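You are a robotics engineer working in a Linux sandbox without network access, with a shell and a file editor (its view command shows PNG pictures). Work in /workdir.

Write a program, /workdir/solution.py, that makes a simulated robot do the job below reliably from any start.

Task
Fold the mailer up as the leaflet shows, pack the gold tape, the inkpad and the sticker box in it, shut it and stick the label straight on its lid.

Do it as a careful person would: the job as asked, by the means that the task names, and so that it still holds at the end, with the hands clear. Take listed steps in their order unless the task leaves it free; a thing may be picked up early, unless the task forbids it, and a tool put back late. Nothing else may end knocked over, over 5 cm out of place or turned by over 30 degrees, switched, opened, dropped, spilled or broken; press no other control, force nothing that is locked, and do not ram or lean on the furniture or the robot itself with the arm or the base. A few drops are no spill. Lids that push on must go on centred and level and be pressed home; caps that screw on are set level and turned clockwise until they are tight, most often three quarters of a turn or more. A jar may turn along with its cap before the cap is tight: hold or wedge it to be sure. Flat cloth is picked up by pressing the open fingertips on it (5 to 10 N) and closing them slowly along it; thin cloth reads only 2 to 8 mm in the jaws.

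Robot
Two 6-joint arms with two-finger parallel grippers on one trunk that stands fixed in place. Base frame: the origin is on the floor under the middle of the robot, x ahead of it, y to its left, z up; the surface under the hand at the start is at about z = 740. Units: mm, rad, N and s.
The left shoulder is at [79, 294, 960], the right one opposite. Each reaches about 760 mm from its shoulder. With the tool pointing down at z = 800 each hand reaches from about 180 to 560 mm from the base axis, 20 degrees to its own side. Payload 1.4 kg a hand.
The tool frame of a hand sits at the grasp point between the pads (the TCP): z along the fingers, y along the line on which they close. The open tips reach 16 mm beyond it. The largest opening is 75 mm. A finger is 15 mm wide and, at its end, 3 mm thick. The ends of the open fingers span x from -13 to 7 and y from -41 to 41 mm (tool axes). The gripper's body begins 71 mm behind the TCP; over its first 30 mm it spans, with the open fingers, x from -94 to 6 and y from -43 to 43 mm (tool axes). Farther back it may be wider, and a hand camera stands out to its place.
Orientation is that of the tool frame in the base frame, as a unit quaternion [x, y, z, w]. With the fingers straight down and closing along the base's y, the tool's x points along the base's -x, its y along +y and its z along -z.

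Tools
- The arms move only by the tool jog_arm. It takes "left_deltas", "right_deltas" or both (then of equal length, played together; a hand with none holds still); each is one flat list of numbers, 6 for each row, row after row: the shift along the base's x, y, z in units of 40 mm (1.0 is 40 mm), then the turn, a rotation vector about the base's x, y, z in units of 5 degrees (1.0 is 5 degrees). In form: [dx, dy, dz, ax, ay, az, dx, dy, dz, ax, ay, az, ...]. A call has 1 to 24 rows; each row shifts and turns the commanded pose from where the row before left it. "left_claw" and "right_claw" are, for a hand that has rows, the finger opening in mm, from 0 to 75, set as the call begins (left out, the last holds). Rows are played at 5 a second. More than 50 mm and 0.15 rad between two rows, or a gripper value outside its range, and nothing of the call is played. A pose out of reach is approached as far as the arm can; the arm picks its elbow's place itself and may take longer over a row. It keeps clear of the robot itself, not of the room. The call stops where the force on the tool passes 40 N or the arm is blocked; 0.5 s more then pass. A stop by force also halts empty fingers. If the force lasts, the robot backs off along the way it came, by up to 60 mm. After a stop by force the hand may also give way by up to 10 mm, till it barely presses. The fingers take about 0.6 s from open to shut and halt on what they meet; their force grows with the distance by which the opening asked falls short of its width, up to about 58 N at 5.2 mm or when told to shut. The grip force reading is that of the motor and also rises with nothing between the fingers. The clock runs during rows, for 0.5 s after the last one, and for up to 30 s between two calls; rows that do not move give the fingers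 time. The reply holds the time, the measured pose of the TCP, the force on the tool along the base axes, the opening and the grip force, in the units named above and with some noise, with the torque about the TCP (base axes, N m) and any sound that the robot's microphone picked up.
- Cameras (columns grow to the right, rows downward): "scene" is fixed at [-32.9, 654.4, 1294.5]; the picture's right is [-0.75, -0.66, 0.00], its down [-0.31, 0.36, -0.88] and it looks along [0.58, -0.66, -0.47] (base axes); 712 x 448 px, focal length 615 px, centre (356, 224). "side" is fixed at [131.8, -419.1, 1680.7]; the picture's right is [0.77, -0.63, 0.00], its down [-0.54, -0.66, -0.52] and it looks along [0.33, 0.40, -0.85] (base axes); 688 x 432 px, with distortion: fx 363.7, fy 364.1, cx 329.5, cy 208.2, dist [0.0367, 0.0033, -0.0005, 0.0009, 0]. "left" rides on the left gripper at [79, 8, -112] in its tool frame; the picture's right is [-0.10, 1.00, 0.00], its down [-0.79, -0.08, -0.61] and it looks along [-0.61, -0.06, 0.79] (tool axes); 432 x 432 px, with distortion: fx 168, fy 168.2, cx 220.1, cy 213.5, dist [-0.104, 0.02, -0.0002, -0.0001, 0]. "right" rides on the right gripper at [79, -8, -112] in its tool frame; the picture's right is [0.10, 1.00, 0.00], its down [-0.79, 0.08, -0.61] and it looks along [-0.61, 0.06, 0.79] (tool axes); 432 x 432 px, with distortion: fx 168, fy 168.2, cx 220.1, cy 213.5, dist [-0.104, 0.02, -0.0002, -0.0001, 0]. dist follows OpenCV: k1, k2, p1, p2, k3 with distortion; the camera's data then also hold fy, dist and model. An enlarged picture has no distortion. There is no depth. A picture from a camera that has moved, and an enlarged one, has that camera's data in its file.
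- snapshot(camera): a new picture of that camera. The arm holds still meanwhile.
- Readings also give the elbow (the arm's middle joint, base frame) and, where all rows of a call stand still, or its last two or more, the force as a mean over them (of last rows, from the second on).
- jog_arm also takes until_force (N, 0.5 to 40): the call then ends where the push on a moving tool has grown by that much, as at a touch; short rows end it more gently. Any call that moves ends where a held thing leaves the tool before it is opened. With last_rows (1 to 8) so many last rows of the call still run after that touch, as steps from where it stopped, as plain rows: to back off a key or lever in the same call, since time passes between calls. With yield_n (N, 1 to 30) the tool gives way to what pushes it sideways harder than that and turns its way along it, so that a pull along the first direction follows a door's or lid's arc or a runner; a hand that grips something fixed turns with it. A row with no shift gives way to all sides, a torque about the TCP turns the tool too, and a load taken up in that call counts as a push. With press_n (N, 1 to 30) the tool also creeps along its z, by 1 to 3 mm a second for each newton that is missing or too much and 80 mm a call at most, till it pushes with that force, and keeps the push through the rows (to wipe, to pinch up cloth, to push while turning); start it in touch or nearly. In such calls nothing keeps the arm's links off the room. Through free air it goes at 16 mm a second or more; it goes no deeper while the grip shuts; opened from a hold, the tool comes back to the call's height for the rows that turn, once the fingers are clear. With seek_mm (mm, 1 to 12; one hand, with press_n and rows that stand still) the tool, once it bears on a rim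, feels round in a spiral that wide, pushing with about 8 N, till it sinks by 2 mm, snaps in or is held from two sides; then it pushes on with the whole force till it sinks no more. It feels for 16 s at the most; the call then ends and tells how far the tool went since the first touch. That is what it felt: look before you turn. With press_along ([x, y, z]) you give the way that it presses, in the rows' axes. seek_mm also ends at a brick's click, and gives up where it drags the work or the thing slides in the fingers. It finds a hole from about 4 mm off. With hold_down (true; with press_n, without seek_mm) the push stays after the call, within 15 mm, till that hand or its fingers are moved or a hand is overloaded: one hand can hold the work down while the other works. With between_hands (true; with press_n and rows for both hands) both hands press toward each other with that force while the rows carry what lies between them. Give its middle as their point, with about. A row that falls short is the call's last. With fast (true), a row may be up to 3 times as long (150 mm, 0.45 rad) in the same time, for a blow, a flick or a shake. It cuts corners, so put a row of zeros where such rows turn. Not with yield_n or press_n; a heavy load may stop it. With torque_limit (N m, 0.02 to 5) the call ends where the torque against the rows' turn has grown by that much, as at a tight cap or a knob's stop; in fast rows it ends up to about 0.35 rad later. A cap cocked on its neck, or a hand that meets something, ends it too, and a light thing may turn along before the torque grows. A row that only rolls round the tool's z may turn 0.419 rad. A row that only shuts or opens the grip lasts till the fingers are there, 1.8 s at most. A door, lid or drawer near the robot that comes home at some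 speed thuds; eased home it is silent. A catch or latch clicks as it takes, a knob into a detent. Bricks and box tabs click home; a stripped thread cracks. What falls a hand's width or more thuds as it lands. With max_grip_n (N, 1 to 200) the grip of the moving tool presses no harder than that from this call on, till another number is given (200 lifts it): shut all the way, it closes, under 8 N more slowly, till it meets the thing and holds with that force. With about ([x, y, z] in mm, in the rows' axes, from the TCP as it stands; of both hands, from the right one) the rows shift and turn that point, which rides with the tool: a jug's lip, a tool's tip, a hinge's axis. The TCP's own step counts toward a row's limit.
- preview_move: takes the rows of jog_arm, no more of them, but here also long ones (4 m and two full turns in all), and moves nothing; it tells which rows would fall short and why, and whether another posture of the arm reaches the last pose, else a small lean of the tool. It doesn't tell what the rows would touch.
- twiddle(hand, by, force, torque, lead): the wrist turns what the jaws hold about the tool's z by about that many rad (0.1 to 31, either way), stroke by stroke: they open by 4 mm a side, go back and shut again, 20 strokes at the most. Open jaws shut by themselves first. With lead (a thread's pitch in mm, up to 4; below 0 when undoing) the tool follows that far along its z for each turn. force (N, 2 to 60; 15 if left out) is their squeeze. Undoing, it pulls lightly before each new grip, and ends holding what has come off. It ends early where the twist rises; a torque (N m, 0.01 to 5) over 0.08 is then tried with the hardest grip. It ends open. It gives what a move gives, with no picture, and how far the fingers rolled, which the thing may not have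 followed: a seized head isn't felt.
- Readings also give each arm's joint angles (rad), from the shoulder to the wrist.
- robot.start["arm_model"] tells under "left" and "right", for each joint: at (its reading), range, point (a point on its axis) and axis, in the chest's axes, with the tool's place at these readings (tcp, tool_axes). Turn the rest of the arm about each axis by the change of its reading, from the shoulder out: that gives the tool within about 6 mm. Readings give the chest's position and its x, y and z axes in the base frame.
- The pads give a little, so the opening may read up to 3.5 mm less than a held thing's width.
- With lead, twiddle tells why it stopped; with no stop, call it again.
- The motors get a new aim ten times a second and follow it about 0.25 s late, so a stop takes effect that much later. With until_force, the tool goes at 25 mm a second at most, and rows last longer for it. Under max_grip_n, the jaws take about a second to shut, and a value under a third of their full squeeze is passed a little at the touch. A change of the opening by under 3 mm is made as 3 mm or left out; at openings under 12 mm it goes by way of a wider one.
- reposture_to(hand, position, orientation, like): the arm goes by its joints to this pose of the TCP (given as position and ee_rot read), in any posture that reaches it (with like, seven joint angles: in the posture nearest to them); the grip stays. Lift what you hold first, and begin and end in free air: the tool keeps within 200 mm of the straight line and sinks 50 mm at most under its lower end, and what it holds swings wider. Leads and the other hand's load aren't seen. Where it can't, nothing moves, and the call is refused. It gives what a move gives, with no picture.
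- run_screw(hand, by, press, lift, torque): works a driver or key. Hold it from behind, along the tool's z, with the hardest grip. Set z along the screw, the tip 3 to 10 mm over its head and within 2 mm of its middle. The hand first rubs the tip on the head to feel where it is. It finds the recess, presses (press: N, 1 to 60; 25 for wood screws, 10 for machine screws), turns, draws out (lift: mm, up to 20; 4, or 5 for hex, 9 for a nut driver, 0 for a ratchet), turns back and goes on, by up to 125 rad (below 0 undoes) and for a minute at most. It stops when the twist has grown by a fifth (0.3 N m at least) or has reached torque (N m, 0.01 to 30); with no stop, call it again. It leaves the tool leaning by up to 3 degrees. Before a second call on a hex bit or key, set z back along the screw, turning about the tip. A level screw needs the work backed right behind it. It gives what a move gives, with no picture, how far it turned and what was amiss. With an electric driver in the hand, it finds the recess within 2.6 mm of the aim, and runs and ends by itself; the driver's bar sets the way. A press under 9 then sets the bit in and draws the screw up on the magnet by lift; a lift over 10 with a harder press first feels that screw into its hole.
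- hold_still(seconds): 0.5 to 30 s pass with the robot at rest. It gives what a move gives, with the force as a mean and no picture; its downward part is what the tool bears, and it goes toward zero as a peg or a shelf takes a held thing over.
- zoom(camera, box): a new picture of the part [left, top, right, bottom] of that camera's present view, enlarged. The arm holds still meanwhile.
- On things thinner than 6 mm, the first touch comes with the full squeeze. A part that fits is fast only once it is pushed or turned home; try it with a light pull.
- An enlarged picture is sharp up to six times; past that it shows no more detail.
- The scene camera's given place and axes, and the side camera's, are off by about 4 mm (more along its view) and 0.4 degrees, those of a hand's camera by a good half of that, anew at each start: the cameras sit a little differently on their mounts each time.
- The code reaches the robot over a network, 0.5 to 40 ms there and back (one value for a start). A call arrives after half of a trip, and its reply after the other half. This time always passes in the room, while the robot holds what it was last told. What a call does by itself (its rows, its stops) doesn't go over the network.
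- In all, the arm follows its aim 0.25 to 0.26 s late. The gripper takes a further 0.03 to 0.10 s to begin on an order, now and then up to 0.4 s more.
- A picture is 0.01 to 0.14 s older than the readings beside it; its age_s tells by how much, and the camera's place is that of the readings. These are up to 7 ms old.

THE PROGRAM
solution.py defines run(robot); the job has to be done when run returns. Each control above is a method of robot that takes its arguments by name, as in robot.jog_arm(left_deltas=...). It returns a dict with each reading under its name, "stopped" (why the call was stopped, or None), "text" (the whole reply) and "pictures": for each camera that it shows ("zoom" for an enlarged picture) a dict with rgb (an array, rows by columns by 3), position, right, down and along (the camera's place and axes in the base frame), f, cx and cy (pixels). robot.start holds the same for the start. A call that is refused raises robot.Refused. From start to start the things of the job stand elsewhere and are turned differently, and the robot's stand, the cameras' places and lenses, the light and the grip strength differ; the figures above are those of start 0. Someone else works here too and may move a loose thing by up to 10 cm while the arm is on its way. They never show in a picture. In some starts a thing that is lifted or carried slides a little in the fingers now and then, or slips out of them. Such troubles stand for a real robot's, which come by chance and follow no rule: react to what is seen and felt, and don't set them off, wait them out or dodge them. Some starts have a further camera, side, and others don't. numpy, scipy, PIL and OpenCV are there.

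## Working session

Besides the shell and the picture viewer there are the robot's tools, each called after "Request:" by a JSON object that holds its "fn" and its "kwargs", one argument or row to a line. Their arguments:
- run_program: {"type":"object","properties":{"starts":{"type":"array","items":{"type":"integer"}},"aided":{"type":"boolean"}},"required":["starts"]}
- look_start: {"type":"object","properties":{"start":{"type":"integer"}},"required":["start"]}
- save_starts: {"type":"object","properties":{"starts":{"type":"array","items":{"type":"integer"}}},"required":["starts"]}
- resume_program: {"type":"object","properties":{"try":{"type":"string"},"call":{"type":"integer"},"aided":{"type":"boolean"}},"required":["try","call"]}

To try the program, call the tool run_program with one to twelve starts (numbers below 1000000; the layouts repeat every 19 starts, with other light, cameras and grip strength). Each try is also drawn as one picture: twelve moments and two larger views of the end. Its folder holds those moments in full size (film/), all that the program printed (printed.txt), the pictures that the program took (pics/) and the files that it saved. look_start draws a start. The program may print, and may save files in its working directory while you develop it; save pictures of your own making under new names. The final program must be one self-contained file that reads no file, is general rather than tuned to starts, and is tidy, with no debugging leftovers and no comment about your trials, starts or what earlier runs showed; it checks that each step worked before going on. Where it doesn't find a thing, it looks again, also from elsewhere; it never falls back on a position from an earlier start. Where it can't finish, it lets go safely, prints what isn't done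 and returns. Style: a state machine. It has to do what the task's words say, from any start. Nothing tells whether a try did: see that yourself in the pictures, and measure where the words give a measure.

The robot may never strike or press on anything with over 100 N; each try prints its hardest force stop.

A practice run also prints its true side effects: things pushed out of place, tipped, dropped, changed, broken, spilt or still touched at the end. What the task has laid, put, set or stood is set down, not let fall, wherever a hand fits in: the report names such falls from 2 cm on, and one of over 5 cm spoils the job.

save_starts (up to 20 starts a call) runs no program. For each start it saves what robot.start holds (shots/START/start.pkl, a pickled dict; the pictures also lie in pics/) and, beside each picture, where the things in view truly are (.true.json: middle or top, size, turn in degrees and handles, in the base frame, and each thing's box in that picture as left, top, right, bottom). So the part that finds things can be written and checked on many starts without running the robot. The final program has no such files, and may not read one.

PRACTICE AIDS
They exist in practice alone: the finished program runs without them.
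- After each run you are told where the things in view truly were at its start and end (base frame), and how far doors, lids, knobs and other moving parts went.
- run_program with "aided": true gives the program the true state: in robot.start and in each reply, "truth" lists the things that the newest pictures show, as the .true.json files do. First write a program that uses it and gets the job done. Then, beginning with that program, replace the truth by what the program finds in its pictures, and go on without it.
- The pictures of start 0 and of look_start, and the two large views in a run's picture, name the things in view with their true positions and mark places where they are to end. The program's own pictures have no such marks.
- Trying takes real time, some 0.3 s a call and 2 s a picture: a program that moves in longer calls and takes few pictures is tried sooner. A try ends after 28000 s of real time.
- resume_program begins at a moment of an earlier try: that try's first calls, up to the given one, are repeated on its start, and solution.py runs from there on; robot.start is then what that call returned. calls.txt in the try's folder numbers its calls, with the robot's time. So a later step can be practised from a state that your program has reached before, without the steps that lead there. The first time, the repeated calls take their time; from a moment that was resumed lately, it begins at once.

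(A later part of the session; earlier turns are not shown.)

```bash
cd /workdir && cat src/h_job.py
```

```text
# ---------------------------------------------------------------- the job

HOLD = 12                       # N with which the mailer is held down by its front wall


def strip_of(arm):
    return [arm.name + " " + part for part in ("outer", "top", "inner")]


def ears_of(arm):
    return [arm.name + " " + part for part in ("front ear", "back ear")]


class Folding(Bench):
    """The steps that make a box of the blank."""

    @staticmethod
    def check_grip(arm):
        if arm.width < 1:
            raise Trouble("the card is not in the jaws")

    def check_angle(self, name, least):
        if self.mailer.angle(name) < least:
            raise Trouble("the crease of the %s stays at %.0f degrees" % (name, self.mailer.angle(name)))

    def front_key(self, arm, y, out, angle, tilt=0, push=(0, 0, 0), width=CARD):
        """The hand astride the front wall, with the wall and the floor at some angles."""
        angles = {"front": angle, "floor": tilt}
        t = self.pose(arm, self.spot(arm, "front", angles, -83, y), -90, 0, out, pitch=angle + tilt - 90)
        return Key(t, width, self.toward(arm, push), angles)

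    def plan_hoist(self, arm, tilt, steps=7):
        """Takes the front wall's raised edge and lifts the floor by it, as nearly upright as the arms' reach allows."""
        top, slope = np.interp(self.belief["place"][0], (425, 470), (82, 62)), tilt + self.mailer.angle("front")

        def keys_for(y, out, angle):
            aside = max(0, 51 * np.sin((angle - slope) * DEG) - 31) * arm.side
            t = self.front_key(arm, y, out, angle - tilt, tilt).frame
            keys = [Key(t @ frame([0, -aside, 10 - back]), 75, angles={"floor": tilt}) for back in (40, 0)]
            for share, up in zip(np.linspace(0, 1, steps), np.linspace(3, top, steps)):
                push = 4 * (share > 0) * vec(np.sin(up * DEG), 0, np.cos(up * DEG))
                keys.append(self.front_key(arm, y, out, angle + share * (top + 13 - angle) - up, up, push, 0))
            return keys

        return self.room.choose(arm, keys_for, around((45, 12, 1, 2), (25, 6, 2, 2), (62, 5, 1, 3)), ("front",))

    def plan_raising(self, arm):
        works = [self.plan_flick(arm, 11), self.plan_flick(arm), self.plan_hoist(arm, 12)]
        nearer = np.interp(self.belief["place"][0], (425, 470), (0, 12))
        stances = around((103 - nearer, 4, 1, 2), (15, 15, 2, 3), (-90 + nearer, 10, 2, 2), (31, 6, 2, 2))
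        return self.plan_hold(works, 70 - 2 * nearer, 20, stances)

    def is_creased(self):
        return self.mailer.angle("back") > 24

    def well_placed(self):
        """Whether the blank faces the robot, with room on the board for a fingertip in front of it."""
        board, (x, y, yaw) = self.room.blocks["board"], self.belief["place"]
        edge = carry(inverse(board.frame) @ self.mailer.frame, [-102.3, 50, 0])[0] + board.half[0]
        log('placed', self.belief["place"], 'edge %.0f' % edge)  #DEV
        with suppress(Trouble):
            return abs(wrapped(yaw, 360)) < 16 and edge > 6 and 345 < x < 495 - abs(y) / 3 and self.plan_raising(self.left).merit > -4.5

    def arrange(self):
        """Pushes the blank round till it faces the robot, within good reach."""
        board = self.room.blocks["board"].frame
        x, y, _ = carry(inverse(board), [400, 0, 0])
        goal = board @ frame([np.clip(x, -66, max(-7, x - 43)), np.clip(y, -45, 25), 6])
        for _ in range(14):
            if self.is_creased() or self.well_placed():
                return
            self.shove(goal)
        raise Trouble("the blank does not come into place")

    def seize(self, plan):
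        """Closes the jaws on the edge of the front wall."""
        self.reach(plan)
        self.rig.settle(plan.arm, within=2.5, tries=2)
        self.follow(plan, plan.keys[1:2], 60)
        self.follow(plan, plan.keys[2:3], 15, 2)
        self.check_grip(plan.arm)
        return plan

    def hoist(self, arm, other):
        """With the other hand holding the back wall down, lifts the floor so that the crease between them takes a set."""
        self.approach(lambda: self.plan_flick(arm))
        self.hold(self.approach(lambda: self.plan_raising(arm), arm))
        self.look(arm, scene=False)
        self.flick(arm)
        self.mailer.expect("floor", 13, 6)
        self.mailer.expect("back", 0, 0.5)
        self.look(arm, scene=False)
        plan = self.seize(self.plan_hoist(arm, self.mailer.angle("floor")))
        log('hoist', plan.option)  #DEV
        self.follow(plan, plan.keys[3:], 70, 1)
        self.robot.hold_still(seconds=5)
        self.follow(plan, [key._replace(push=0 * Z) for key in plan.keys[:1:-1] if key.angles["floor"] > 32], 90)
        self.mailer.expect("floor", 40, 6)
        self.stand_by(other)
        self.follow(plan, self.crank(plan, (45, 30), (68, 12)), 70)
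        self.mailer.expect("back", 0.65 * (plan.keys[-1].angles["floor"] - 9), 8)
        return plan

    def crank(self, plan, *angles):
        """Keys for a hand that holds the front wall, each given by the angles of that and of the floor."""
        return [self.front_key(plan.arm, *plan.option[:2], front, floor, vec(-1, 0, -3) * (floor <= 0), 0) for front, floor in angles]

    def raise_walls(self):
        """Gets hold of the front wall and works the creases of that and of the back wall loose."""
        arm, other = self.rig.arms
        self.stand_by(other)
        if self.is_creased():
            self.gauge_front(arm, other)
            plan = self.seize(self.plan_hoist(arm, 0, 1))
        else:
            plan = self.hoist(arm, other)
        self.follow(plan, self.crank(plan, (85, 0), (100, -1)), 25, 1)
        self.mailer.expect("floor", 0, 1)
        self.mailer.expect("front", 95, 4)
        self.belief.loosen("lid", 3)
        self.look(other, arm, slid=10)
        self.check_grip(arm)
        with self.mailer.supposing({"front": 70}):
            place = self.place_for(lambda: [self.hold_for_front(self.plan_front(arm)), self.hold_for_back(self.plan_back(arm))])[0]
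        self.belief.reset("place", place, 2)
        self.follow(plan, self.crank(plan, (100, -1), (112, -1)), 50)
        self.robot.hold_still(seconds=4)
        self.rig.move(arm, self.crank(plan, (70, 0))[0].frame, speed=60, push=0 * Z)
        self.ungrip(arm, 50, 70)
        self.mailer.expect("front", 65, 8)
        self.stand_by(arm)
        self.look(arm, other, slid=8)

    def gauge_front(self, *arms):
        return self.gauge(["front"], [-65, 0, 35], arms, 110)

    def plan_front(self, arm):
        return self.plan_bend(arm, "front", (-90, 35), 230, [(-45, 15, 33)])

    def plan_back(self, arm, upright=92, cranks=4):
        """Sweeps the lid upright by its wing, grips that and cranks the back wall over."""
        start = self.mailer.angle("back")

        def keys_for(out, x, most):
            def key(angle, width, push=(0, 0, 0), away=0):
                cock = max(0, 92 - angle)
                point = self.spot(arm, "back", {"back": angle}, x, 100)
                t = self.pose(arm, point, -90, 0, out, pitch=90 - angle - cock)
                aside = (196 - x) * np.sin(cock * DEG) - width / 2 + away if width else 0
                return Key(t @ frame(arm.side * aside * Y), width, self.toward(arm, push), {"back": min(angle, LIMIT)})

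            keys = [key(start, 75, away=10)] + [key(a, 75) for a in np.linspace(start, upright, 4)] + [key(upright, 0)]
            keys.insert(0, keys[0]._replace(frame=shifted(keys[0].frame, self.toward(arm, (0, 45, 15)))))
            return keys + [key(a, 0, (-1, 0, -4)) for a in np.linspace(105, most, cranks)]

        return self.room.choose(arm, keys_for, around((30, 5, 1, 4), (172, 10, 2, 0), (143, 7, 3, 0)), ("lid", "flap", arm.name + " wing"), enough=4)

    def hold_for_front(self, plan):
        return self.plan_hold([plan], 26, 22, around((24, 4, 1, 1), (35, 12, 3, 2), (-100, 10, 1, 4), (41, 5, 3, 1)))

    def hold_for_back(self, plan):
        sweep = plan._replace(keys=plan.keys[:7], shapes=plan.shapes[:7])
        return self.plan_hold([sweep], 30, 14, around((-5, 5, 1, 1), (69, 9, 5, 1), (-90, 15, 1, 1), (35, 6, 3, 1)))

    def plan_overbend(self, arm):
        """Presses on the back wall while that leans over the floor."""
        def keys_for(y, yaw, out):
            t = self.against(self.pose(arm, self.spot(arm, "back", {}, 94, y, 0), yaw, 0, out), 0, "back", {})[0]
            return [Key(shifted(t, up * Z), 0, self.toward(arm, push * vec(-0.34, 0, -0.94))) for up, push in ((20, 0), (0, 0), (0, 16))]

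        options = around((50, 8, 2, 3), (-70, 20, 2, 2), (15, 5, 2, 3))
        return self.room.choose(arm, keys_for, options, ("back", "lid"), self.room.other(arm))

    def set_front(self):
        """Overbends the front wall, so that it stays upright."""
        arm, other = self.rig.arms
        self.gauge_front(arm, other)
        plan = self.approach(lambda: self.plan_front(arm))
        self.hold(self.hold_for_front(plan))
        self.look(arm, scene=False)
        plan = self.plan_front(arm)
        self.reach(plan)
        force = self.bend(plan, "front", 146, 18)
        self.rig.withdraw(arm, 40)
        for hand in self.rig.arms:
            self.mailer.expect(hand.name + " front ear", -12, 8)
        self.look(arm, slid=3)
        if not self.gauge_front(arm) and force < 4:
            raise Trouble("the finger has missed the front wall")
        self.check_angle("front", 73)

    def set_back(self):
        """Overbends the back wall, so that it stays upright."""
        arm, other = self.rig.arms
        plan = self.plan_back(arm)
        self.reach(plan)
        self.let_go(other)
        self.hold(self.hold_for_back(plan))
        self.follow(plan, plan.keys[1:6], 70, 1)
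        self.follow(plan, plan.keys[6:7], 45, 2)
        self.let_go(other)
        self.mailer.expect("back", 92, 4)
        self.stand_by(other)
        self.follow(plan, plan.keys[7:], 70, 1)
        self.mailer.expect("back", 135, 5)
        self.mailer.expect("lid", 8, 4)
        self.look(other, slid=6)
        over = self.plan_overbend(other)
        self.reach(over)
        self.follow(over, over.keys[1:2], 30)
        self.rig.press(other, over.keys[2].push, rows=6)
        self.robot.hold_still(seconds=7)
        self.S('overbent', other)  #DEV
        self.stand_by(other)
        self.follow(plan, [key._replace(push=0.5 * key.push) for key in plan.keys[-2:6:-1]], 50)
        self.rig.grip(arm, 75, 6)
        self.rig.withdraw(arm, 70)
        for name, angle, spread in (("back", 86, 6), ("lid", 0, 4), ("left back ear", -10, 10), ("right back ear", -10, 10)):
            self.mailer.expect(name, angle, spread)
        self.look(other, arm, slid=10)
        self.check_angle("back", 74)

    def place_for(self, plan_works, yaw=0):
        """A place of the mailer that suits some pieces of work, and the space that they take up there."""
        place = self.room.best_place(plan_works, around((405, 25, 4, 3), (20, 30, 4, 6), (yaw, 12, 1, 1)))
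        with self.mailer.supposing({"place": place}):
            return place, sum((work.shapes for work in plan_works()), [])

    def grip_front(self, arm, place, others=()):
        """Grips the front wall, slides the mailer to a place and holds it down there, clear of some other shapes."""
        now, angle, held = self.mailer.frame, self.mailer.angle("front"), 91 if self.latched else 87

        def keys_for(y, out):
            key = self.front_key(arm, y, out, angle, width=36)
            keys = [key._replace(frame=key.frame @ frame(-45 * Z)), key, key._replace(width=0),
                    self.front_key(arm, y, out, held, 0, (0, 0, -HOLD), 0)]
            if len(self.latched) < 2:                           # tipping the floor lets a finger get under a side strip
                keys.append(self.front_key(arm, y, out, held - 8, 8 if self.latched else 11, (0, 0, 1), 0))
            return keys

        options = [(cost, option) for cost, option in around((50, 8, 2, 2), (25, 5, 3, 4))
                   if self.room.spare(arm, keys_for(*option)[:2], ("front",))[0] > -3]
        with self.mailer.supposing({"place": place}):
            plan = self.room.choose(arm, keys_for, options, ("front",), others, enough=5)
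            keys = [key._replace(frame=now @ inverse(self.mailer.frame) @ key.frame) for key in plan.keys[:3]]
        self.reach(plan._replace(keys=keys))
        self.follow(plan, keys[1:2], 60)
        self.follow(plan, keys[2:], 60, 3)
        self.check_grip(arm)
        self.follow(plan, plan.keys[2:3], 50)
        self.follow(plan, [plan.keys[3]._replace(push=-2 * Z)], 15)
        self.rig.press(arm, plan.keys[3].push)
        self.belief.reset("place", place, [2, 2, 1])
        self.mailer.expect("front", min(held, 90), 2)
        return plan

    def ungrip(self, arm, width=36, away=55):
        if arm.push.any():
            self.rig.press(arm, np.zeros(3), rows=2)
        self.rig.grip(arm, width)
        self.rig.withdraw(arm, away)

    def plan_ear(self, arm, which):
        name = "%s %s ear" % (arm.name, which)
        if which == "front":
            return self.plan_bend(arm, name, (-75, 119), 55, [(-5, 3, 31), (52, 5, 32), (58, 4, 31)])
        return self.plan_bend(arm, name, (74, 120), 55, [(21, 3, 36), (50, 12, 35), (72, 17, 34), (60, 30, 39)])

    def fold_ear(self, arm, which, force):
        plan = self.plan_ear(arm, which)
        self.reach(plan)
        self.bend(plan, "%s %s ear" % (arm.name, which), 115 + 5 * force, force)
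        self.rig.withdraw(arm, 45)

    def side_key(self, arm, x, back, y, z, width, out=0, push=(0, 0, 0), angles=(90, 90, 90)):
        """The hand at a side wall, its jaws closing across that."""
        t = self.pose(arm, vec(x, y, z), 0, 0, out) @ frame(axes=turn(-back * DEG * Y))
        return Key(t, width, self.toward(arm, push), dict(zip(strip_of(arm), angles)))

    def plan_sweep(self, arm):
        """Gets under a side strip and sweeps it up and over the ears."""
        strip = strip_of(arm)

        def keys_for(x, first, back):
            keys = [self.side_key(arm, x, first, y, z, 0, 44, angles=(a, 0, 0)) for y, z, a in ((214, 16, 0), (208, 4, 0), (186, 4, 6))]
            for a, b, out, width in ((15, 0, 44, 0), (30, 0, 41, 0), (50, 0, 34, 0), (70, 0, 25, 0), (90, 0, 17, 0),
                                     (91, 22, 14, 28), (91, 46, 14, 56), (91, 70, 17, 56), (91, 92, 20, 56)):
                angles = dict(zip(strip, (a, b, 0)))
                _, y, z = self.spot(arm, strip[2], angles, x, 176, 0)
                way = min(a + 1.3 * b, 175) * DEG
                key = self.side_key(arm, x, np.interp(a, (15, 90), (first, back)), y, z, width, out,
                                    (2.3 if b else 1.3) * vec(0, -np.sin(way), np.cos(way)), (a, b, 0))
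                keys.append(key._replace(frame=self.against(key.frame, 0, strip[2], angles)[0] @ frame(arm.side * width / 2 * Y)))
            return keys + [self.side_key(arm, x, back, 74, 44, 40, 19, (0, -0.5, -2.5), (90, 80, 20)),
                           self.side_key(arm, x, back, 82, 40, 22, 12, (0, 0, -4), (90, 80, 45))]

        return self.room.choose(arm, keys_for, around((-14, 6, 2, 1), (12, 7, 1, 2), (24, 4, 2, 3)), ("board", *strip, *ears_of(arm)), enough=5)

    def plan_latch(self, arm):
        """Pushes the inner wall down with the open fingers, pinches it home and rocks its tab into the slot."""
        def keys_for(x, back):
            keys = [self.side_key(arm, x, back, *rest) for rest in (
                (82, 41, 22, 12, (0, 0, -4), (90, 88, 35)), (83, 30, 22, 5, (0, 0, -4), (90, 90, 55)),
                (80, 12, 30, 0, (0, 0, -1), (90, 90, 62)), (87.6, 13, 0))]
            corner = carry(self.mailer.frame, [0, arm.side * 90, 52])
            return keys + [keys[-1]._replace(frame=about(corner, self.toward(arm, X) * arm.side * rock * DEG) @ keys[-1].frame,
                                             push=-10 * Z) for rock in (0, 10, 21)]

        return self.room.choose(arm, keys_for, around((-14, 6, 2, 1), (24, 4, 2, 3)),
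                                ("board", "floor", *strip_of(arm), *ears_of(arm)), enough=3)

    def seat(self, arm):
        """Presses on top of a side wall, so that its tab goes all the way in."""
        def keys_for(x, out, back):
            return [Key(self.pose(arm, vec(x, 87, z), -90, back, out), 24, -push * Z) for z, push in ((68, 0), (55, 1), (52, 16))]

        plan = self.room.choose(arm, keys_for, around((-8, 6, 2, 1), (0, 5, 1, 2), (0, 4, 0, 2)), (*strip_of(arm), *ears_of(arm)),
                                self.room.other(arm), enough=5)
        self.reach(plan)
        self.rig.settle(arm, within=1.5, tries=2)
        self.follow(plan, plan.keys[1:2], 25)
        self.follow(plan, plan.keys[2:], 4, 5)
        self.S('seated', arm)  #DEV
        self.let_go(arm)

    def gauge(self, names, point, arms, radius=75):
        """Measures the angles of some panels in enlarged pictures of a point of the mailer. Tells whether all were seen."""
        views, seen = [self.close_up(arm.name, carry(self.mailer.frame, point), radius) for arm in arms], True
        self.before(views)  #DEV
        for name in names:
            angle, merit = self.mailer.gauge(views, name, -44 if "ear" in name else 0, 124)
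            if merit > 0.06:
                self.mailer.expect(name, angle, 3)
            else:
                seen = False
            log('#%d gauge' % self.robot.n, name, angle, '%.2f' % merit, 'true', truth_of(sum(self.robot.truths[-4:], []))[1].get(name))  #DEV
        return seen

    def fold_ears(self, arm):
        """With the other hand holding the front wall, bends both ears of one side in."""
        def plan_works():
            works = [self.plan_ear(arm, "back"), self.plan_ear(arm, "front")]
            with self.mailer.supposing(dict.fromkeys(ears_of(arm), 88)):
                return works + [self.plan_sweep(arm), self.plan_latch(arm)._replace(shapes=[])]

        other = self.rig.other(arm)
        self.stand_by(arm)
        self.look(arm, scene=False)
        self.gauge(ears_of(arm), [0, arm.side * 100, 35], [arm], 100)
        self.holder = self.grip_front(other, *self.place_for(plan_works))
        self.reach(self.plan_ear(arm, "back"))
        self.look(arm, other, slid=4)
        for force in (5, 6.5, 8):
            slack = [which for which in ("back", "front") if self.mailer.angle("%s %s ear" % (arm.name, which)) < 78]
            if not slack:
                break
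            for which in slack:
                self.fold_ear(arm, which, force)
            self.belief.loosen("back", 8)
            self.look(arm, other, slid=5)
            if not self.gauge(ears_of(arm), [0, arm.side * 95, 35], [arm]):
                raise Trouble("an ear is not where it should be")
        for name in ears_of(arm):
            self.check_angle(name, 70)
        if not self.latched:                                    # bending its ear has pushed the back wall outward
            plan = self.plan_back(arm, 100, 0)
            self.reach(plan)
            self.follow(plan, plan.keys[1:6], 70, 3)
            self.S('righted', arm)  #DEV
            self.follow(plan, plan.keys[3:4], 30)
            self.rig.withdraw(arm, 60)
            self.mailer.expect("back", 86, 4)

    def roll(self, arm):
        """Raises a side wall and rolls its inner wall over the ears."""
        other, holder = self.rig.other(arm), self.holder
        plan = self.plan_sweep(arm)
        self.reach(plan)
        self.follow(holder, holder.keys[4:], 30, 1)
        self.follow(plan, plan.keys[1:3], 30)
        self.S('under', arm)  #DEV
        self.follow(holder, [holder.keys[3]._replace(push=0 * Z)], 30)
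        self.rig.press(other, -HOLD * Z)
        self.mailer.expect(arm.name + " outer", 5, 3)
        self.look(other, slid=4)
        plan = self.plan_sweep(arm)
        self.follow(plan, plan.keys[3:8], 50)
        self.follow(plan, plan.keys[8:12], 35, 1)
        self.S('astride', arm)  #DEV
        self.follow(plan, plan.keys[12:13], 20, 1)
        self.S('D', arm)  #DEV
        self.follow(plan, plan.keys[13:], 20, 12)
        self.S('E', arm)  #DEV
        for name, angle, spread in zip(strip_of(arm), (89, 92 if self.latched else 70, 40), (3, 8, 14)):
            self.mailer.expect(name, angle, spread)
        for name in ears_of(arm):
            self.mailer.expect(name, 90, 0.5)
        self.ungrip(other)
        self.look(other, slid=6)
        log('back %.0f front %.0f' % (self.mailer.angle("back"), self.mailer.angle("front")))  #DEV
        if self.latched or self.mailer.angle("back") > 80:
            self.stand_by(other)
        else:
            prop = self.plan_back(other, 97, 0)
            self.reach(prop)
            self.follow(prop, prop.keys[1:6], 70)
            self.follow(prop, prop.keys[6:7], 45, 2)
            self.mailer.expect("back", 90, 3)
            self.belief.loosen("lid", 2)
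            self.look(arm, slid=4)

    def latch(self, arm):
        """Locks the tab of a rolled side wall in its slot."""
        other = self.rig.other(arm)
        plan, clicks = self.plan_latch(arm), self.rig.clicks
        self.follow(plan, plan.keys[:2], 20, 8)
        self.S('forked', arm)  #DEV
        if gap(arm.hand(), arm.goal())[0] > 14:
            raise Trouble("the inner wall does not go down")
        for attempt in range(3):
            self.follow(plan, [plan.keys[2]._replace(frame=plan.keys[2 + bool(attempt)].frame)], 30, max_grip_n=200)
            self.follow(plan, plan.keys[3:4], 20, 3)
            self.S('pinched', arm)  #DEV
            self.follow(plan, plan.keys[4:], 35, 2, max_grip_n=22 + 6 * attempt)
            self.S('rocked', arm)  #DEV
            self.rig.press(arm, np.zeros(3), rest=1)
            if self.rig.clicks > clicks:
                break
        self.rig.grip(arm, 50, max_grip_n=200)
        self.rig.move(arm, arm.goal() @ frame(-10 * Z), shifted(plan.keys[3].frame @ frame(-55 * Z), 10 * Z), speed=70)
        for name, angle in zip((*strip_of(arm), "front", "back"), (89.5, 88, 92, 88, 88)):
            self.mailer.expect(name, angle, 1.5)
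        self.look(arm, slid=5)
        self.seat(arm)
        if not other.claw:
            self.ungrip(other, 60, 60)
        self.stand_by(arm)
        self.look(arm, other, slid=10)
        if self.rig.clicks == clicks:
            raise Trouble("the tab has not clicked")
        self.latched.append(arm.name)
        for name in (*strip_of(arm), *ears_of(arm)):
            self.mailer.lock(name, 89.5)
        for name in ("front", "back"):
            self.mailer.lock(name, 89)
```

```bash
cd /workdir && for n in 58 61 64 65 66 67 68 72 73; do echo "--- $n"; grep -n "TROUBLE\|label off\| ! \|^#[0-9]* label \|peeled\|hover\| end " runs/096_start$n/log.txt | grep -v "click\|left the tool" | cut -c1-230 | tail -16; done
```

```text
--- 58
8:#24 label 0.99@-153 [-0.3,0.4,0,-0]
89:   ! 222 left hand out of reach, approached as far as the arm can: row 2 (row 2: the arm would meet the other arm; short by 4.0 mm and 0.0 rad)
90:TROUBLE <run_path>.Trouble: a move was out of reach raise_walls:1865 hoist:1838 flick:1462 follow:1364 glide:443 play:428 send:352 fall_short:377
91:   ! 225 left hand out of reach, approached as far as the arm can: row 3 (row 3: the arm would meet the other arm; short by 10.0 mm and 0.0 rad)
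99:   ! 267 left hand out of reach, approached as far as the arm can: row 2 (row 2: the arm would meet the other arm; short by 6.0 mm and 0.0 rad)
100:TROUBLE <run_path>.Trouble: a move was out of reach raise_walls:1865 hoist:1838 flick:1462 follow:1364 glide:443 play:428 send:352 fall_short:377
243:#806 label 1.11@-158 [-3.9,-2,0,0]
250:#820 peeled [551,-298,902,-89,874,930] [607,-262,789,-86] [529.7,-270.2,926.1]
253:#826 label 0.36@0 [-19.7,-3.4,4.6,24.7]
254:label off [-15.4,-1,-7.4] 21.1
255:#827 label 0.37@0 [-9.9,-4.6,4.6,-16.7]
256:label off [-5.6,-2.3,-2.9] -16.7
257:#834 hover [444,20,822,-93,806,837] [424.5,55.5,832.3]
265:#876 label 0.91@0 [-2.3,-2.4,0.5,-0.2]
266:label off [2.8,-2.3,-0] -0.0
267:#878 end [441,24,804,-92,802,806] [376.8,-173.6,886.8]
--- 61
8:#24 label 1.00@-156 [0.2,-1.2,0,-0]
13:   ! 29 left hand out of reach, approached as far as the arm can: row 16 (row 16: the arm would meet the robot's body; short by 4.0 mm and 0.035 rad)
24:   ! 45 right hand out of reach, approached as far as the arm can: row 15 (row 15: the arm would meet the robot's body; short by 5.0 mm and 0.017 rad)
31:   ! 60 left hand out of reach, approached as far as the arm can: row 16 (row 16: the arm would meet the robot's body; short by 7.0 mm and 0.017 rad)
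38:   ! 75 right hand out of reach, approached as far as the arm can: row 24 (row 24: the arm would meet the robot's body; short by 5.0 mm and 0.0 rad)
45:   ! 91 left hand out of reach, approached as far as the arm can: row 21 (row 21: the arm would meet the robot's body; short by 5.0 mm and 0.017 rad)
186:#627 label 1.04@-168 [-0.7,-1.8,0,0]
193:#642 peeled [363,-345,894,-93,859,929] [425,-312,789,-89] [352.6,-318.1,919.2]
196:#648 label 0.40@0 [-1.3,9.6,1.7,0.8]
197:label off [-6.2,13.5,-2.3] -0.2
198:#649 label 0.30@0 [6.2,-22.5,1.7,-18.9]
199:label off [1.3,-18.6,-0.8] -18.0
201:#656 hover [410,30,824,-95,810,839] [398.4,62.8,833.3]
209:#698 label 0.95@0 [0.7,-2.3,-0.3,0.3]
210:label off [-3.7,1.6,0.1] -0.0
211:#700 end [404,26,804,-93,802,805] [345.4,-173.2,893.6]
--- 64
8:#24 label 0.97@-150 [1.4,0.7,0,0]
154:#578 label 1.18@-162 [-2.6,2.9,0,0]
161:#591 peeled [447,-381,902,-95,869,936] [510,-352,789,-92] [435.5,-349,926.9]
164:#597 label 0.27@0 [-18.2,-1.8,3.8,24.8]
165:label off [-17.7,-3,-8.9] 22.2
166:#598 label 0.44@0 [-5.6,17.6,3.8,-28]
167:label off [-7.2,16.4,-2.3] -26.1
168:#604 hover [438,81,824,-94,809,840] [424.3,119.8,833.4]
176:#646 label 1.03@0 [-1.1,0.4,-0.8,0.3]
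177:label off [-2.5,1,0] 1.8
178:#648 end [431,83,804,-93,802,805] [372.3,-113.8,883.9]
--- 65
91:TROUBLE <run_path>.Trouble: a move was out of reach roll:2127 reach:1372 travel:1293 play:428 send:352 fall_short:377
92:   ! 361 right hand out of reach, approached as far as the arm can: row 1 (row 1: the arm would meet the robot's body; short by 12.0 mm and 0.017 rad)
99:   ! 375 left hand out of reach, approached as far as the arm can: row 15 (row 15: the arm would meet the other arm; short by 9.0 mm and 0.0 rad)
100:TROUBLE <run_path>.Trouble: a move was out of reach fold_ears:2099 grip_front:1999 follow:1364 glide:443 play:428 send:352 fall_short:377
115:   ! 418 right hand out of reach, approached as far as the arm can: row 8 (row 8: the arm would meet the robot's body; short by 4.0 mm and 0.0 rad)
117:   ! 419 right hand out of reach, approached as far as the arm can: row 3 (row 3: the arm would meet the robot's body; short by 4.0 mm and 0.0 rad)
197:#658 label 0.98@-158 [0.8,-0.6,0,0]
204:#671 peeled [417,-192,905,-93,876,934] [475,-161,789,-90] [403.3,-162.1,927.3]
207:#676 label 0.34@0 [-12.1,-0.7,0.7,21.6]
208:label off [-13.4,3,-5.2] 17.8
209:#677 label 0.33@0 [3.4,-27.4,0.7,24]
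210:label off [1.7,-23.7,-0.7] 20.0
211:#684 hover [435,52,823,-94,810,837] [421.4,87.1,830.5]
219:#724 label 1.03@0 [0.3,-0.3,-0.2,0]
220:label off [-6.7,1.5,0] 1.0
221:#726 end [416,55,804,-92,802,805] [475,-161,789,-90] [372.3,-145.2,885.9]
--- 66
8:#24 label 0.80@-155 none
9:#26 label 0.87@-154 [0.1,0.8,0,0]
99:   ! 214 left hand out of reach, approached as far as the arm can: row 17 (row 17: the arm would meet the robot's body; short by 10.0 mm and 0.017 rad)
246:#764 label 1.00@-156 [0.1,2,0,0]
253:#780 peeled [346,-312,895,-96,862,928] [410,-282,789,-92] [338.5,-278,919.1]
256:#786 label 0.39@0 [3,15.2,1.1,-11.4]
257:label off [-1.3,12.2,0.5] -9.5
258:#787 label 0.33@0 [8.6,-10.5,1.1,-7.3]
259:label off [0.4,-13.9,-1.3] -6.0
260:#794 hover [411,51,831,-82,812,850] [394.6,88.3,838.8]
264:   ! 805 right hand out of reach, approached as far as the arm can: row 1 (row 1: the arm would meet the other arm; short by 14.0 mm and 0.035 rad)
265:TROUBLE <run_path>.Trouble: a move was out of reach stick_label:2613 follow:1364 glide:443 play:428 send:352 fall_short:377
266:   ! 811 right hand out of reach, approached as far as the arm can: row 3 (row 3: the arm would meet the other arm; short by 10.0 mm and 0.0 rad)
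--- 67
8:#24 label 1.10@-210 [0.6,-0.1,0,0]
211:#699 label 1.03@-208 [1.8,-3.4,0,0]
218:#715 peeled [401,-272,905,-95,872,937] [461,-242,789,-92] [392.6,-244.1,928.4]
221:#720 label 0.38@0 [-2.4,-7.1,1.2,-4.5]
222:label off [-8.1,-3.6,-5.2] -5.5
223:#721 label 0.38@0 [7.2,-16.7,1.2,37.7]
224:label off [0.6,-13.2,-1] 31.1
225:#728 hover [409,27,828,-95,811,845] [400.1,60.9,834.6]
233:#769 label 0.84@0 [0.4,-1.7,-0.2,-0.4]
234:label off [-6.1,0.8,-0] -1.0
235:#771 end [405,26,804,-94,802,805] [461,-242,789,-92] [344,-176.1,893]
--- 68
8:#24 label 0.98@-149 [-1.5,0.1,0,0.3]
166:#593 label 1.05@-153 [-0.9,-0.5,0,0]
173:#609 peeled [441,-330,904,-91,872,937] [499,-292,789,-87] [427.7,-298.9,928.6]
176:#615 label 0.25@0 [-9.7,4.3,1.1,23.8]
177:label off [-13.1,5.6,-5.7] 21.0
178:#616 label 0.45@0 [-5,-1,1.1,-22.2]
179:label off [-8.7,0.3,-4.1] -21.3
180:#621 hover [434,85,827,-94,812,842] [422.7,121.2,833.4]
188:#663 label 0.95@0 [-1.7,1.2,0.4,-0.9]
189:label off [-4.8,0.3,0.1] -0.0
190:#665 end [429,84,804,-93,802,805] [367.5,-109.8,883.4]
--- 72
8:#24 label 0.88@-143 [2.6,0.7,0,0]
144:TROUBLE <run_path>.Trouble: the crease of the right wing stays at 76 degrees fold_wing:2410 check_angle:1773
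166:#598 label 1.11@-156 [1,-0.9,0,0]
173:#614 peeled [420,-246,904,-92,875,933] [477,-218,789,-90] [403.6,-215.1,926.7]
176:#619 label 0.48@0 [0.5,-0.5,3.7,-12.1]
177:label off [-1.4,2.1,-0.6] -11.6
178:#620 label 0.34@0 [-5.2,-17.6,3.7,-32.9]
179:label off [-5.8,-14.9,-4.7] -31.1
180:#627 hover [410,28,825,-93,808,842] [396.5,62.7,835.2]
188:#668 label 1.00@0 [0.8,-1.2,-0.3,-0.4]
189:label off [-2.5,2.9,0] 0.0
190:#670 end [405,29,804,-92,802,805] [352.9,-168.1,899]
--- 73
8:#24 label 0.98@-147 [0.8,0.4,0,-0.7]
99:TROUBLE <run_path>.Trouble: the gold tape has slipped out of the fingers pack:2324 pick:2297 check_hold:2284
159:#582 label 1.11@-159 [-3.7,1.6,0,-0]
166:#598 peeled [517,-233,903,-88,875,931] [574,-270,789,-91] [497.3,-264,925.5]
169:#603 label 0.43@0 [-0.5,8.3,5.1,23]
170:label off [-1,10.3,-1.9] 19.9
171:#604 label 0.19@0 [-14.4,-24.6,5.1,-19.3]
172:label off [-6.1,-25,-1.1] -15.9
173:#610 hover [418,19,827,-103,808,845] [391.1,-15,839.1]
181:#651 label 0.97@0 [-2.5,0.2,0.4,0.3]
182:label off [-0.1,0.6,-0] -1.0
183:#653 end [411,19,804,-104,802,806] [319.6,-163.6,896.6]
```

```bash
cd /workdir && for n in 62 70; do echo "--- $n"; head -9 runs/096_start$n/log.txt | cut -c1-200; sed -n '/== turn_box/,$p' runs/096_start$n/log.txt | cut -c1-200 | head -50; done
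```

```text
--- 62
== survey 0 t 0
#10 saw 0.94   at [455,77,1] err [-0.6,0.3,-0.4]
#15 saw 0.94   at [455,77,1] err [-0.8,-0.1,-0.4]
#20 saw 0.94   at [455,77,1] err [-0.5,-0.2,-0.4]
#22 gold tape 1.03@-17 0.76@-25 1.01@-1 [0.3,0.4,0,-0]
#22 inkpad 1.07@-190 0.78@-194 0.87@-182 [-0,0.1,0,-1.1]
#22 sticker box 0.66@-4 0.86@5 0.65@13 [-4.3,2.6,-1.7,5.2]
#24 label 0.80@-154 [-1.1,0.4,0,-0.5]
== arrange 27 t 39
== turn_box 366 t 631
#368 gold tape 1.03@-23 0.74@-31 1.00@-7 [-0.7,-1.3,0,-0]
#368 inkpad 1.07@-195 0.75@-198 0.88@-187 [-0.1,-0.8,0,-1.1]
#368 sticker box 0.69@-9 0.88@1 0.69@8 [-9.6,1.7,-0.7,5.1]
place [455,20,40] -1.6
#382 saw 0.90   at [455,18,40] err [-0,-1.1,0.2]
== first_good 382 t 671
lies [333.1,-1.5] [361.3,31]
#384 sticker box 0.79@-8 1.11@6 0.75@7 [-4.5,-0.6,-0.7,0.9]
sticker box width 0.0 [-23.1,44,4,72]
TROUBLE <run_path>.Trouble: the sticker box has slipped out of the fingers pack:2324 pick:2297 check_hold:2284
#401 saw 0.94   at [455,18,40] err [-0.6,-0.4,0.3]
== first_good1 401 t 707
#404 sticker box 0.24@-283 none
#407 sticker box 0.53@-199 0.67@-192 0.58@-190 none
#409 sticker box 0.69@25 0.62@-190 0.70@41 [0.1,-1,0,-0.5]
lies [331.8,-73.6] [355.2,97]
no plan plan_pick l [] 0
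TROUBLE <run_path>.Trouble: the left hand has no room for this pack:2324 pick:2287 sight:2273 plan_pick:2228 choose:1194
#420 saw 0.95   at [456,18,41] err [0.2,-0.9,-0]
== first_good2 420 t 745
lies [329.9,-76] [353.6,99.7]
no plan plan_pick l [] 0
TROUBLE <run_path>.Trouble: the left hand has no room for this pack:2324 pick:2287 sight:2273 plan_pick:2228 choose:1194
#431 saw 0.94   at [456,18,41] err [0.3,-1.1,0]
== first_good3 431 t 758
lies [329.9,-75.9] [353.6,99.6]
no plan plan_pick l [] 0
TROUBLE <run_path>.Trouble: the left hand has no room for this pack:2324 pick:2287 sight:2273 plan_pick:2228 choose:1194
#442 saw 0.94   at [456,18,41] err [0.2,-0.7,0]
--- 70
== survey 0 t 0
#10 saw 0.95   at [470,29,1] err [-0.6,-2.4,-0.2]
#15 saw 0.89   at [470,29,1] err [-0.5,-1.7,-0.1]
#20 saw 0.95   at [470,29,1] err [-1.3,-1.3,-0.2]
#22 gold tape 0.49@-7 0.65@4 0.51@10 [-7.7,1.4,-0.7,-0]
#22 inkpad 1.06@-142 0.80@-147 0.95@-132 [-3.2,-1.7,0,-0.2]
#22 sticker box 1.21@-215 0.89@-207 1.05@-209 [-0.9,-1.5,0,1]
#24 label 0.88@-158 [-1,-0.9,0,-0]
== arrange 27 t 38
== turn_box 373 t 615
#375 gold tape 0.46@-9 0.53@-146 0.46@8 none
#375 inkpad 1.04@-146 0.80@-150 0.90@-136 [-2.9,-2.2,0,-0.2]
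#375 sticker box 1.31@-219 0.95@-212 1.10@-214 [-0.9,-1.5,0,1]
#377 gold tape 0.53@-6 0.57@4 0.52@8 none
#379 gold tape 0.45@-6 0.60@-228 0.46@9 none
#381 gold tape 0.46@-11 0.74@9 0.48@11 [-2.8,0.2,0.3,-0]
place [480,20,40] -2.2
#395 saw 0.95   at [483,19,40] err [-1.1,-2.1,-0.1]
== first_good 395 t 667
lies [283.2,-50.1] [301.8,69.3]
#397 gold tape 0.58@-8 0.76@8 0.61@7 [-4.3,-1,0.3,-0]
gold tape width 0.0 [-20.1,45,8,68]
TROUBLE <run_path>.Trouble: the gold tape has slipped out of the fingers pack:2324 pick:2297 check_hold:2284
#414 saw 0.90   at [483,19,40] err [-1.2,-1,-0]
== first_good1 414 t 703
#417 gold tape 0.20@-324 none
#420 gold tape 0.36@-5 0.53@-146 0.36@18 none
#422 gold tape 0.51@6 0.85@12 0.54@22 [-11.2,-0,3.3,0]
lies [280.5,-57.7] [299.1,76.9]
#424 gold tape 0.52@0 1.15@12 0.53@20 [-10.7,-0.1,3.3,0]
gold tape width 0.0 [-10.1,45,8,68]
TROUBLE <run_path>.Trouble: the gold tape has slipped out of the fingers pack:2324 pick:2297 check_hold:2284
#441 saw 0.91   at [483,19,39] err [-0.9,-0.6,0.8]
== first_good2 441 t 763
#444 gold tape 0.17@-271 none
#447 gold tape 0.34@-3 0.54@-145 0.42@-137 none
#449 gold tape 0.51@6 0.84@12 0.54@22 [-13,0.4,3.3,-0]
lies [279.2,-58.4] [297.8,77.6]
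#451 gold tape 0.51@1 1.07@13 0.51@25 [-11.6,0.8,3.3,-0]
gold tape width 0.0 [-20.1,46,12,68]
TROUBLE <run_path>.Trouble: the gold tape has slipped out of the fingers pack:2324 pick:2297 check_hold:2284
#469 saw 0.94   at [483,19,39] err [-0.9,-0.5,0.7]
== first_good3 469 t 823
#472 gold tape 0.22@-194 none
#475 gold tape 0.40@-0 0.54@-145 0.42@24 none
#477 gold tape 0.49@9 0.83@14 0.52@24 [-11,-0.8,3.3,-0]
lies [280.1,-60.1] [298.7,79.3]
#479 gold tape 0.52@0 1.11@13 0.54@22 [-11.6,2.7,3.3,-0]
gold tape width 0.0 [-10.1,45,8,68]
TROUBLE <run_path>.Trouble: the gold tape has slipped out of the fingers pack:2324 pick:2297 check_hold:2284
#496 saw 0.91   at [484,19,39] err [-1.8,0.6,0.5]
```

```bash
cd /workdir && for n in 75; do echo "--- $n"; sed -n '/== turn_box/,$p' runs/096_start$n/log.txt | cut -c1-220 | head -100; done; echo; sed -n '/== turn_box/,/== left_wing/p' runs/096_start73/log.txt | cut -c1-200
```

```text
--- 75
== turn_box 366 t 614
#368 gold tape 0.91@-7 0.70@-15 0.92@9 [-3,1.1,0,0]
#368 inkpad 0.95@-115 0.68@-128 0.80@-104 [-1,0.4,0,1]
#368 sticker box 0.82@-11 0.58@-13 0.81@6 [-1,0.5,0,-0.5]
place [430,20,40] 0.5
#382 saw 0.90   at [432,18,41] err [-0.7,1.9,-0.9]
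== first_good 382 t 661
lies [330.8,26.5] [352.9,48.7]
#384 sticker box 1.21@-13 0.81@-11 1.06@-1 [-3.4,-1.9,0,-0.4]
sticker box width 45.2 [-39.4,35,0,72]
#394 saw 0.79   at [432,18,41] err [-0.6,2.6,-1.4]
     l [-4,-47,13] miss [-1,-1,2] F [1,-1,2] w 45.2
#401 sticker box 0.70@-218 [1.3,0.1,-3,0.2]
lies [-4.1,-51.8] [28.4,76.1]
TROUBLE <run_path>.Trouble: the sticker box is not in the box pack:2327
#413 saw 0.92   at [432,18,41] err [-1,1.5,-0.6]
== first_good1 413 t 717
lies [-3.7,-51.2] [28.3,75.8]
== second_good 413 t 717
lies [282.4,-38.6] [302.3,58.6]
#416 gold tape 0.98@-6 0.67@-10 0.84@5 [-2,1.1,0,0]
gold tape width 39.0 [-20,35,0,68]
#426 saw 0.86   at [432,18,41] err [-1,1.2,-0.7]
     l [-2,-1,15] miss [1,-1,5] F [-0,0,4] w 39.0
#432 gold tape 1.08@-247 [0.8,0.2,-3,-0]
lies [-1.9,-3.5] [21.9,23.5]
== third_good 432 t 754
lies [337.4,195.4] [355.8,213.8]
#435 inkpad 1.04@-114 [0.4,0.8,0,1]
inkpad width 33.6 [-45,18,0,62]
#445 saw 0.91   at [432,18,40] err [-1.1,1,0.1]
     l [-4,45,6] miss [-1,1,-1] F [0,-1,2] w 33.6
#450 inkpad 0.68@-278 [0.5,0.1,-3,-0]
lies [-4.6,41.7] [21.6,58.8]
== left_wing 450 t 791
place [405,20,0] 6.0
#462 saw 0.88   at [400,17,1] err [0.2,2.3,0.1]
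#467 twisted LW=80 [401,17,753,1,0]
#474 held lid=-4 LW=137 [402,16,753,0,0]
#482 saw 0.86 lid=-1 LW=81 LW=81(92) at [402,16,0] err [-0.8,1,0.1]
#484 gauge left wing 80.0 0.17 true 80.9
== right_wing 484 t 847
place [405,20,0] 6.0
#496 saw 0.87   at [402,21,1] err [-0.3,2.7,-0.4]
#503 twisted RW=82 [403,21,754,1,0]
#510 held lid=-5 RW=149 [403,21,753,1,0]
#518 saw 0.86 lid=-1 RW=88 LW=81(77) RW=88(93) at [403,21,1] err [-0.3,2.3,-0.1]
#520 gauge right wing 88.0 0.19 true 87.9
== place_box 520 t 905
== flap 520 t 905
#524 saw 0.87   at [403,21,1] err [-0.4,2.6,-0]
#531 saw 0.92 lid=4 flap=76  at [402,21,2] err [1.1,3.8,-0.5]
lid by hand 0.7
== lid 531 t 927
#537 handed flap=79 [403,21,756,2,3]
#539 108 flap=106 [403,21,754,2,1]
#541 118 lid=7 flap=124 [403,21,753,2,0]
#546 saw 0.80  lid=7(3) flap=126(122) at [403,21,2] err [-0.9,2.6,-0.3]
#548 cranked back=92 lid=35 flap=167 LT=96 LI=83 [393,25,756,3,3]
#550 saw 0.83  lid=35(41) flap=167(121) LW=82(78) LT=96(89) LI=83(90) at [393,25,3] err [0.6,7.5,0.5]
#553 taken over lid=62 flap=139 LW=88 [395,26,754,2,0]
   ! 554 stopped in row 3 (left hand): the held thing left the tool; the commanded pose is now the measured one
#557 out lid=38 flap=137 LW=85 [376,54,776,6,26]
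#559 down lid=46 flap=118 [347,59,753,2,0]
#561 pressed  [347,60,753,2,0]
#567 saw 0.72 flap=112 LW=87 lid=47(80) flap=112(97) LW=87(71) LT=95(89) LI=84(90) at [350,62,3] err [-0.2,2.1,-0.2]
TROUBLE <run_path>.Trouble: the crease of the lid stays at 80 degrees shut:2522 check_angle:1773
#581 saw 0.79 flap=88 LW=84 LW=84(72) LT=95(89) LI=84(90) at [366,91,-14] err [0.6,0.3,-0.6]
== left_wing1 581 t 999
#584 gauge left wing 86.0 0.12 true 83.8
== right_wing1 584 t 1002
#587 gauge right wing 88.0 0.16 true 87.9
== place_box1 587 t 1004
no plan plan_shut l [(-inf, ('reach', 9), [25.0, 30.0, 66.0])] (-inf, ('reach', 9), [41.0, 35.0, 66.0])
place None -inf
no plan plan_shut l [(-inf, ('reach', 9), [25.0, 30.0, 66.0])] (-inf, ('reach', 9), [41.0, 35.0, 66.0])
TROUBLE <run_path>.Trouble: the left hand has no room for this place_box:2419 place_for:1976 plan_ending:2370 plan_shut:2467 choose:1194
#599 saw 0.89  LT=95(89) LI=84(90) at [366,91,-14] err [0.1,2.1,-0.2]
== place_box2 599 t 1052
no plan plan_shut l [(-inf, ('reach', 9), [25.0, 30.0, 66.0])] (-inf, ('reach', 9), [41.0, 35.0, 66.0])
place None -inf
no plan plan_shut l [(-inf, ('reach', 9), [25.0, 30.0, 66.0])] (-inf, ('reach', 9), [41.0, 35.0, 66.0])
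TROUBLE <run_path>.Trouble: the left hand has no room for this place_box:2419 place_for:1976 plan_ending:2370 plan_shut:2467 choose:1194
#611 saw 0.89  LT=95(89) LI=84(90) at [366,91,-14] err [0.2,1.7,-0.3]
== place_box3 611 t 1100
no plan plan_shut l [(-inf, ('reach', 9), [25.0, 30.0, 66.0])] (-inf, ('reach', 9), [41.0, 35.0, 66.0])
place None -inf
no plan plan_shut l [(-inf, ('reach', 9), [25.0, 30.0, 66.0])] (-inf, ('reach', 9), [41.0, 35.0, 66.0])
TROUBLE <run_path>.Trouble: the left hand has no room for this place_box:2419 place_for:1976 plan_ending:2370 plan_shut:2467 choose:1194
#623 saw 0.89  LW=84(88) LT=95(89) LI=84(90) at [366,91,-14] err [-0.1,1.6,-0.2]
== place_box4 623 t 1147
no plan plan_shut l [(-inf, ('reach', 9), [25.0, 30.0, 66.0])] (-inf, ('reach', 9), [41.0, 35.0, 66.0])
place None -inf
no plan plan_shut l [(-inf, ('reach', 9), [25.0, 30.0, 66.0])] (-inf, ('reach', 9), [41.0, 35.0, 66.0])
TROUBLE <run_path>.Trouble: the left hand has no room for this place_box:2419 place_for:1976 plan_ending:2370 plan_shut:2467 choose:1194
#635 saw 0.89  LW=84(89) LT=95(89) LI=84(90) RW=88(84) at [366,91,-14] err [0.2,1.6,-0.3]

== turn_box 362 t 628
#364 gold tape 1.06@-8 0.71@-15 1.00@8 [-3.1,0.3,0,0]
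#364 inkpad 1.02@-64 0.93@-70 0.91@-50 [-4.8,-0.7,0,-0.2]
#364 sticker box 1.30@-73 0.75@-66 1.27@-60 [-2.6,0.2,0,0.5]
place [430,20,40] -2.1
#378 saw 0.93   at [432,19,40] err [-1.3,0.3,-0.2]
== first_good 378 t 672
lies [255.3,-73.6] [275.2,93.6]
#380 gold tape 1.28@-6 0.76@-8 0.86@6 [-1.1,-2.7,0,0]
gold tape width 0.0 [-40,43,0,68]
TROUBLE <run_path>.Trouble: the gold tape has slipped out of the fingers pack:2324 pick:2297 check_hold:2284
#397 saw 0.85   at [432,19,40] err [-1.1,-0.5,-0.3]
== first_good1 397 t 707
#400 gold tape 0.20@-328 none
#403 gold tape 1.45@-90 0.87@-91 1.40@-78 [-3.3,-0.7,0,0]
lies [172.8,-43.4] [192.7,63.4]
#405 gold tape 1.46@-89 [-2.3,-0.7,0,0]
gold tape width 39.4 [-40,30,0,68]
#415 saw 0.78   at [432,19,39] err [-3.5,-0.5,-0.5]
     l [-4,-45,10] miss [-1,-0,0] F [-0,-0,1] w 39.4
#420 gold tape 1.09@-224 [-0.1,-3.3,-3,0]
lies [-5.3,-49.1] [25.2,69.1]
== second_good 420 t 761
lies [256.1,30] [280.6,54.5]
#423 sticker box 1.31@-73 [-2.6,0.2,0,1.1]
sticker box width 43.2 [-57.9,30,0,72]
#432 saw 0.81   at [432,19,39] err [-2.1,-0.9,0.2]
     l [-4,3,8] miss [-1,1,-1] F [1,0,1] w 43.2
#439 sticker box 0.90@-253 [-0.3,-1.8,-3,-0.4]
lies [-5,-0.9] [27.2,23.2]
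== third_good 439 t 799
lies [355.4,129.7] [376.1,150.4]
#442 inkpad 1.17@-64 [-5.5,-1.4,0,1.2]
inkpad width 33.6 [26.2,24,0,62]
#452 saw 0.89   at [431,19,40] err [-0.9,-1.7,-0.3]
     l [-4,50,7] miss [-1,1,-1] F [-0,1,2] w 33.6
#459 inkpad 0.56@-278 [3.6,-7.5,-3,1]
lies [-4.3,37.7] [21.4,54.8]
== left_wing 459 t 838
```

```bash
cd /workdir && for d in runs/09[2-6]_start*; do if grep -q "cranked" $d/log.txt 2>/dev/null; then echo "$d $(grep 'held\|gauge [a-z]* wing' $d/log.txt | grep -v 'held thing' | sed -E 's/.*held .*([LR]W=[0-9]+).*/\1/; s/.*gauge (l|r)[a-z]* wing ([0-9.]+) [0-9.]+ true ([0-9.a-zA-Z]+)/->\3(\2)/' | tr '\n' ' ') | $(grep -h 'cranked' $d/log.txt | cut -d' ' -f3- | cut -c1-90| head -1)"; fi; done
```

```text
runs/092_start1 LW=150 ->88.9(90.0) RW=152 ->90.3(90.0)  | back=91 lid=74 flap=126 [403,22,753,1,0]
runs/092_start14 LW=142 ->83.8(84.0) RW=149 ->87.9(88.0)  | back=91 lid=74 flap=124 LW=88 [426,23,753,-1,0]
runs/092_start3 LW=147 ->86.8(86.0) RW=149 ->88.1(88.0)  | back=92 lid=74 flap=139 [395,24,753,2,0]
runs/092_start6 LW=147 ->86.9(88.0) RW=148 ->87.4(86.0)  | back=91 lid=74 flap=117 [407,15,753,12,0]
runs/094_start38 LW=152 ->90.0(88.0) RW=148 ->87.7(88.0)  | lid=74 flap=114 [409,24,753,1,0]
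runs/094_start40 LW=149 ->87.9(86.0) RW=147 ->87.0(86.0)  | lid=74 flap=116 [433,27,753,-12,0]
runs/094_start43 LW=148 ->87.7(88.0) RW=150 ->88.8(90.0) ->88.3(2.0) ->88.5(0.0)  | lid=75 flap=116 [436,23,753,-12,0]
runs/094_start50 LW=151 ->89.2(90.0) RW=152 ->90.2(78.0) ->89.1(86.0) ->90.1(88.0)  | lid=74 flap=114 [441,82,753,7,0]
runs/094_start55 LW=148 ->87.7(78.0) RW=146 ->86.6(86.0)  | back=91 lid=74 flap=118 [409,26,753,-1,0]
runs/096_start58 LW=145 ->85.4(86.0) RW=147 ->86.7(88.0)  | lid=76 flap=101 LW=88 [440,23,753,-1,0]
runs/096_start61 LW=154 ->91.0(90.0) RW=155 ->92.1(92.0)  | lid=75 flap=116 [407,26,753,0,0]
runs/096_start64 LW=152 ->90.2(88.0) RW=144 ->84.8(86.0)  | back=91 lid=75 flap=121 [434,83,753,0,0]
runs/096_start65 LW=147 ->87.1(86.0) RW=151 ->89.7(90.0)  | lid=74 flap=132 [429,52,753,2,0]
runs/096_start66 LW=145 ->85.5(88.0) RW=153 ->90.6(90.0)  | lid=73 flap=130 LW=88 [403,51,753,13,0]
runs/096_start67 LW=140 ->82.7(82.0) RW=148 ->87.8(90.0)  | lid=74 LW=88 LT=94 LI=85 [406,27,753,0,0]
runs/096_start68 LW=151 ->89.4(88.0) RW=154 ->91.5(92.0)  | back=91 lid=75 flap=123 [430,86,753,1,0]
runs/096_start72 LW=146 ->86.1(86.0) RW=151 ->89.2(76.0) ->89.2(88.0)  | lid=75 flap=119 LW=88 [403,27,753,0,0]
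runs/096_start73 LW=150 ->88.8(88.0) RW=147 ->86.6(88.0)  | back=91 lid=74 flap=120 [412,21,753,-12,0]
runs/096_start75 LW=137 ->80.9(80.0) RW=149 ->87.9(88.0) ->83.8(86.0) ->87.9(88.0)  | back=92 lid=35 flap=167 LT=96 LI=83 [393,25,756,3,3]
```

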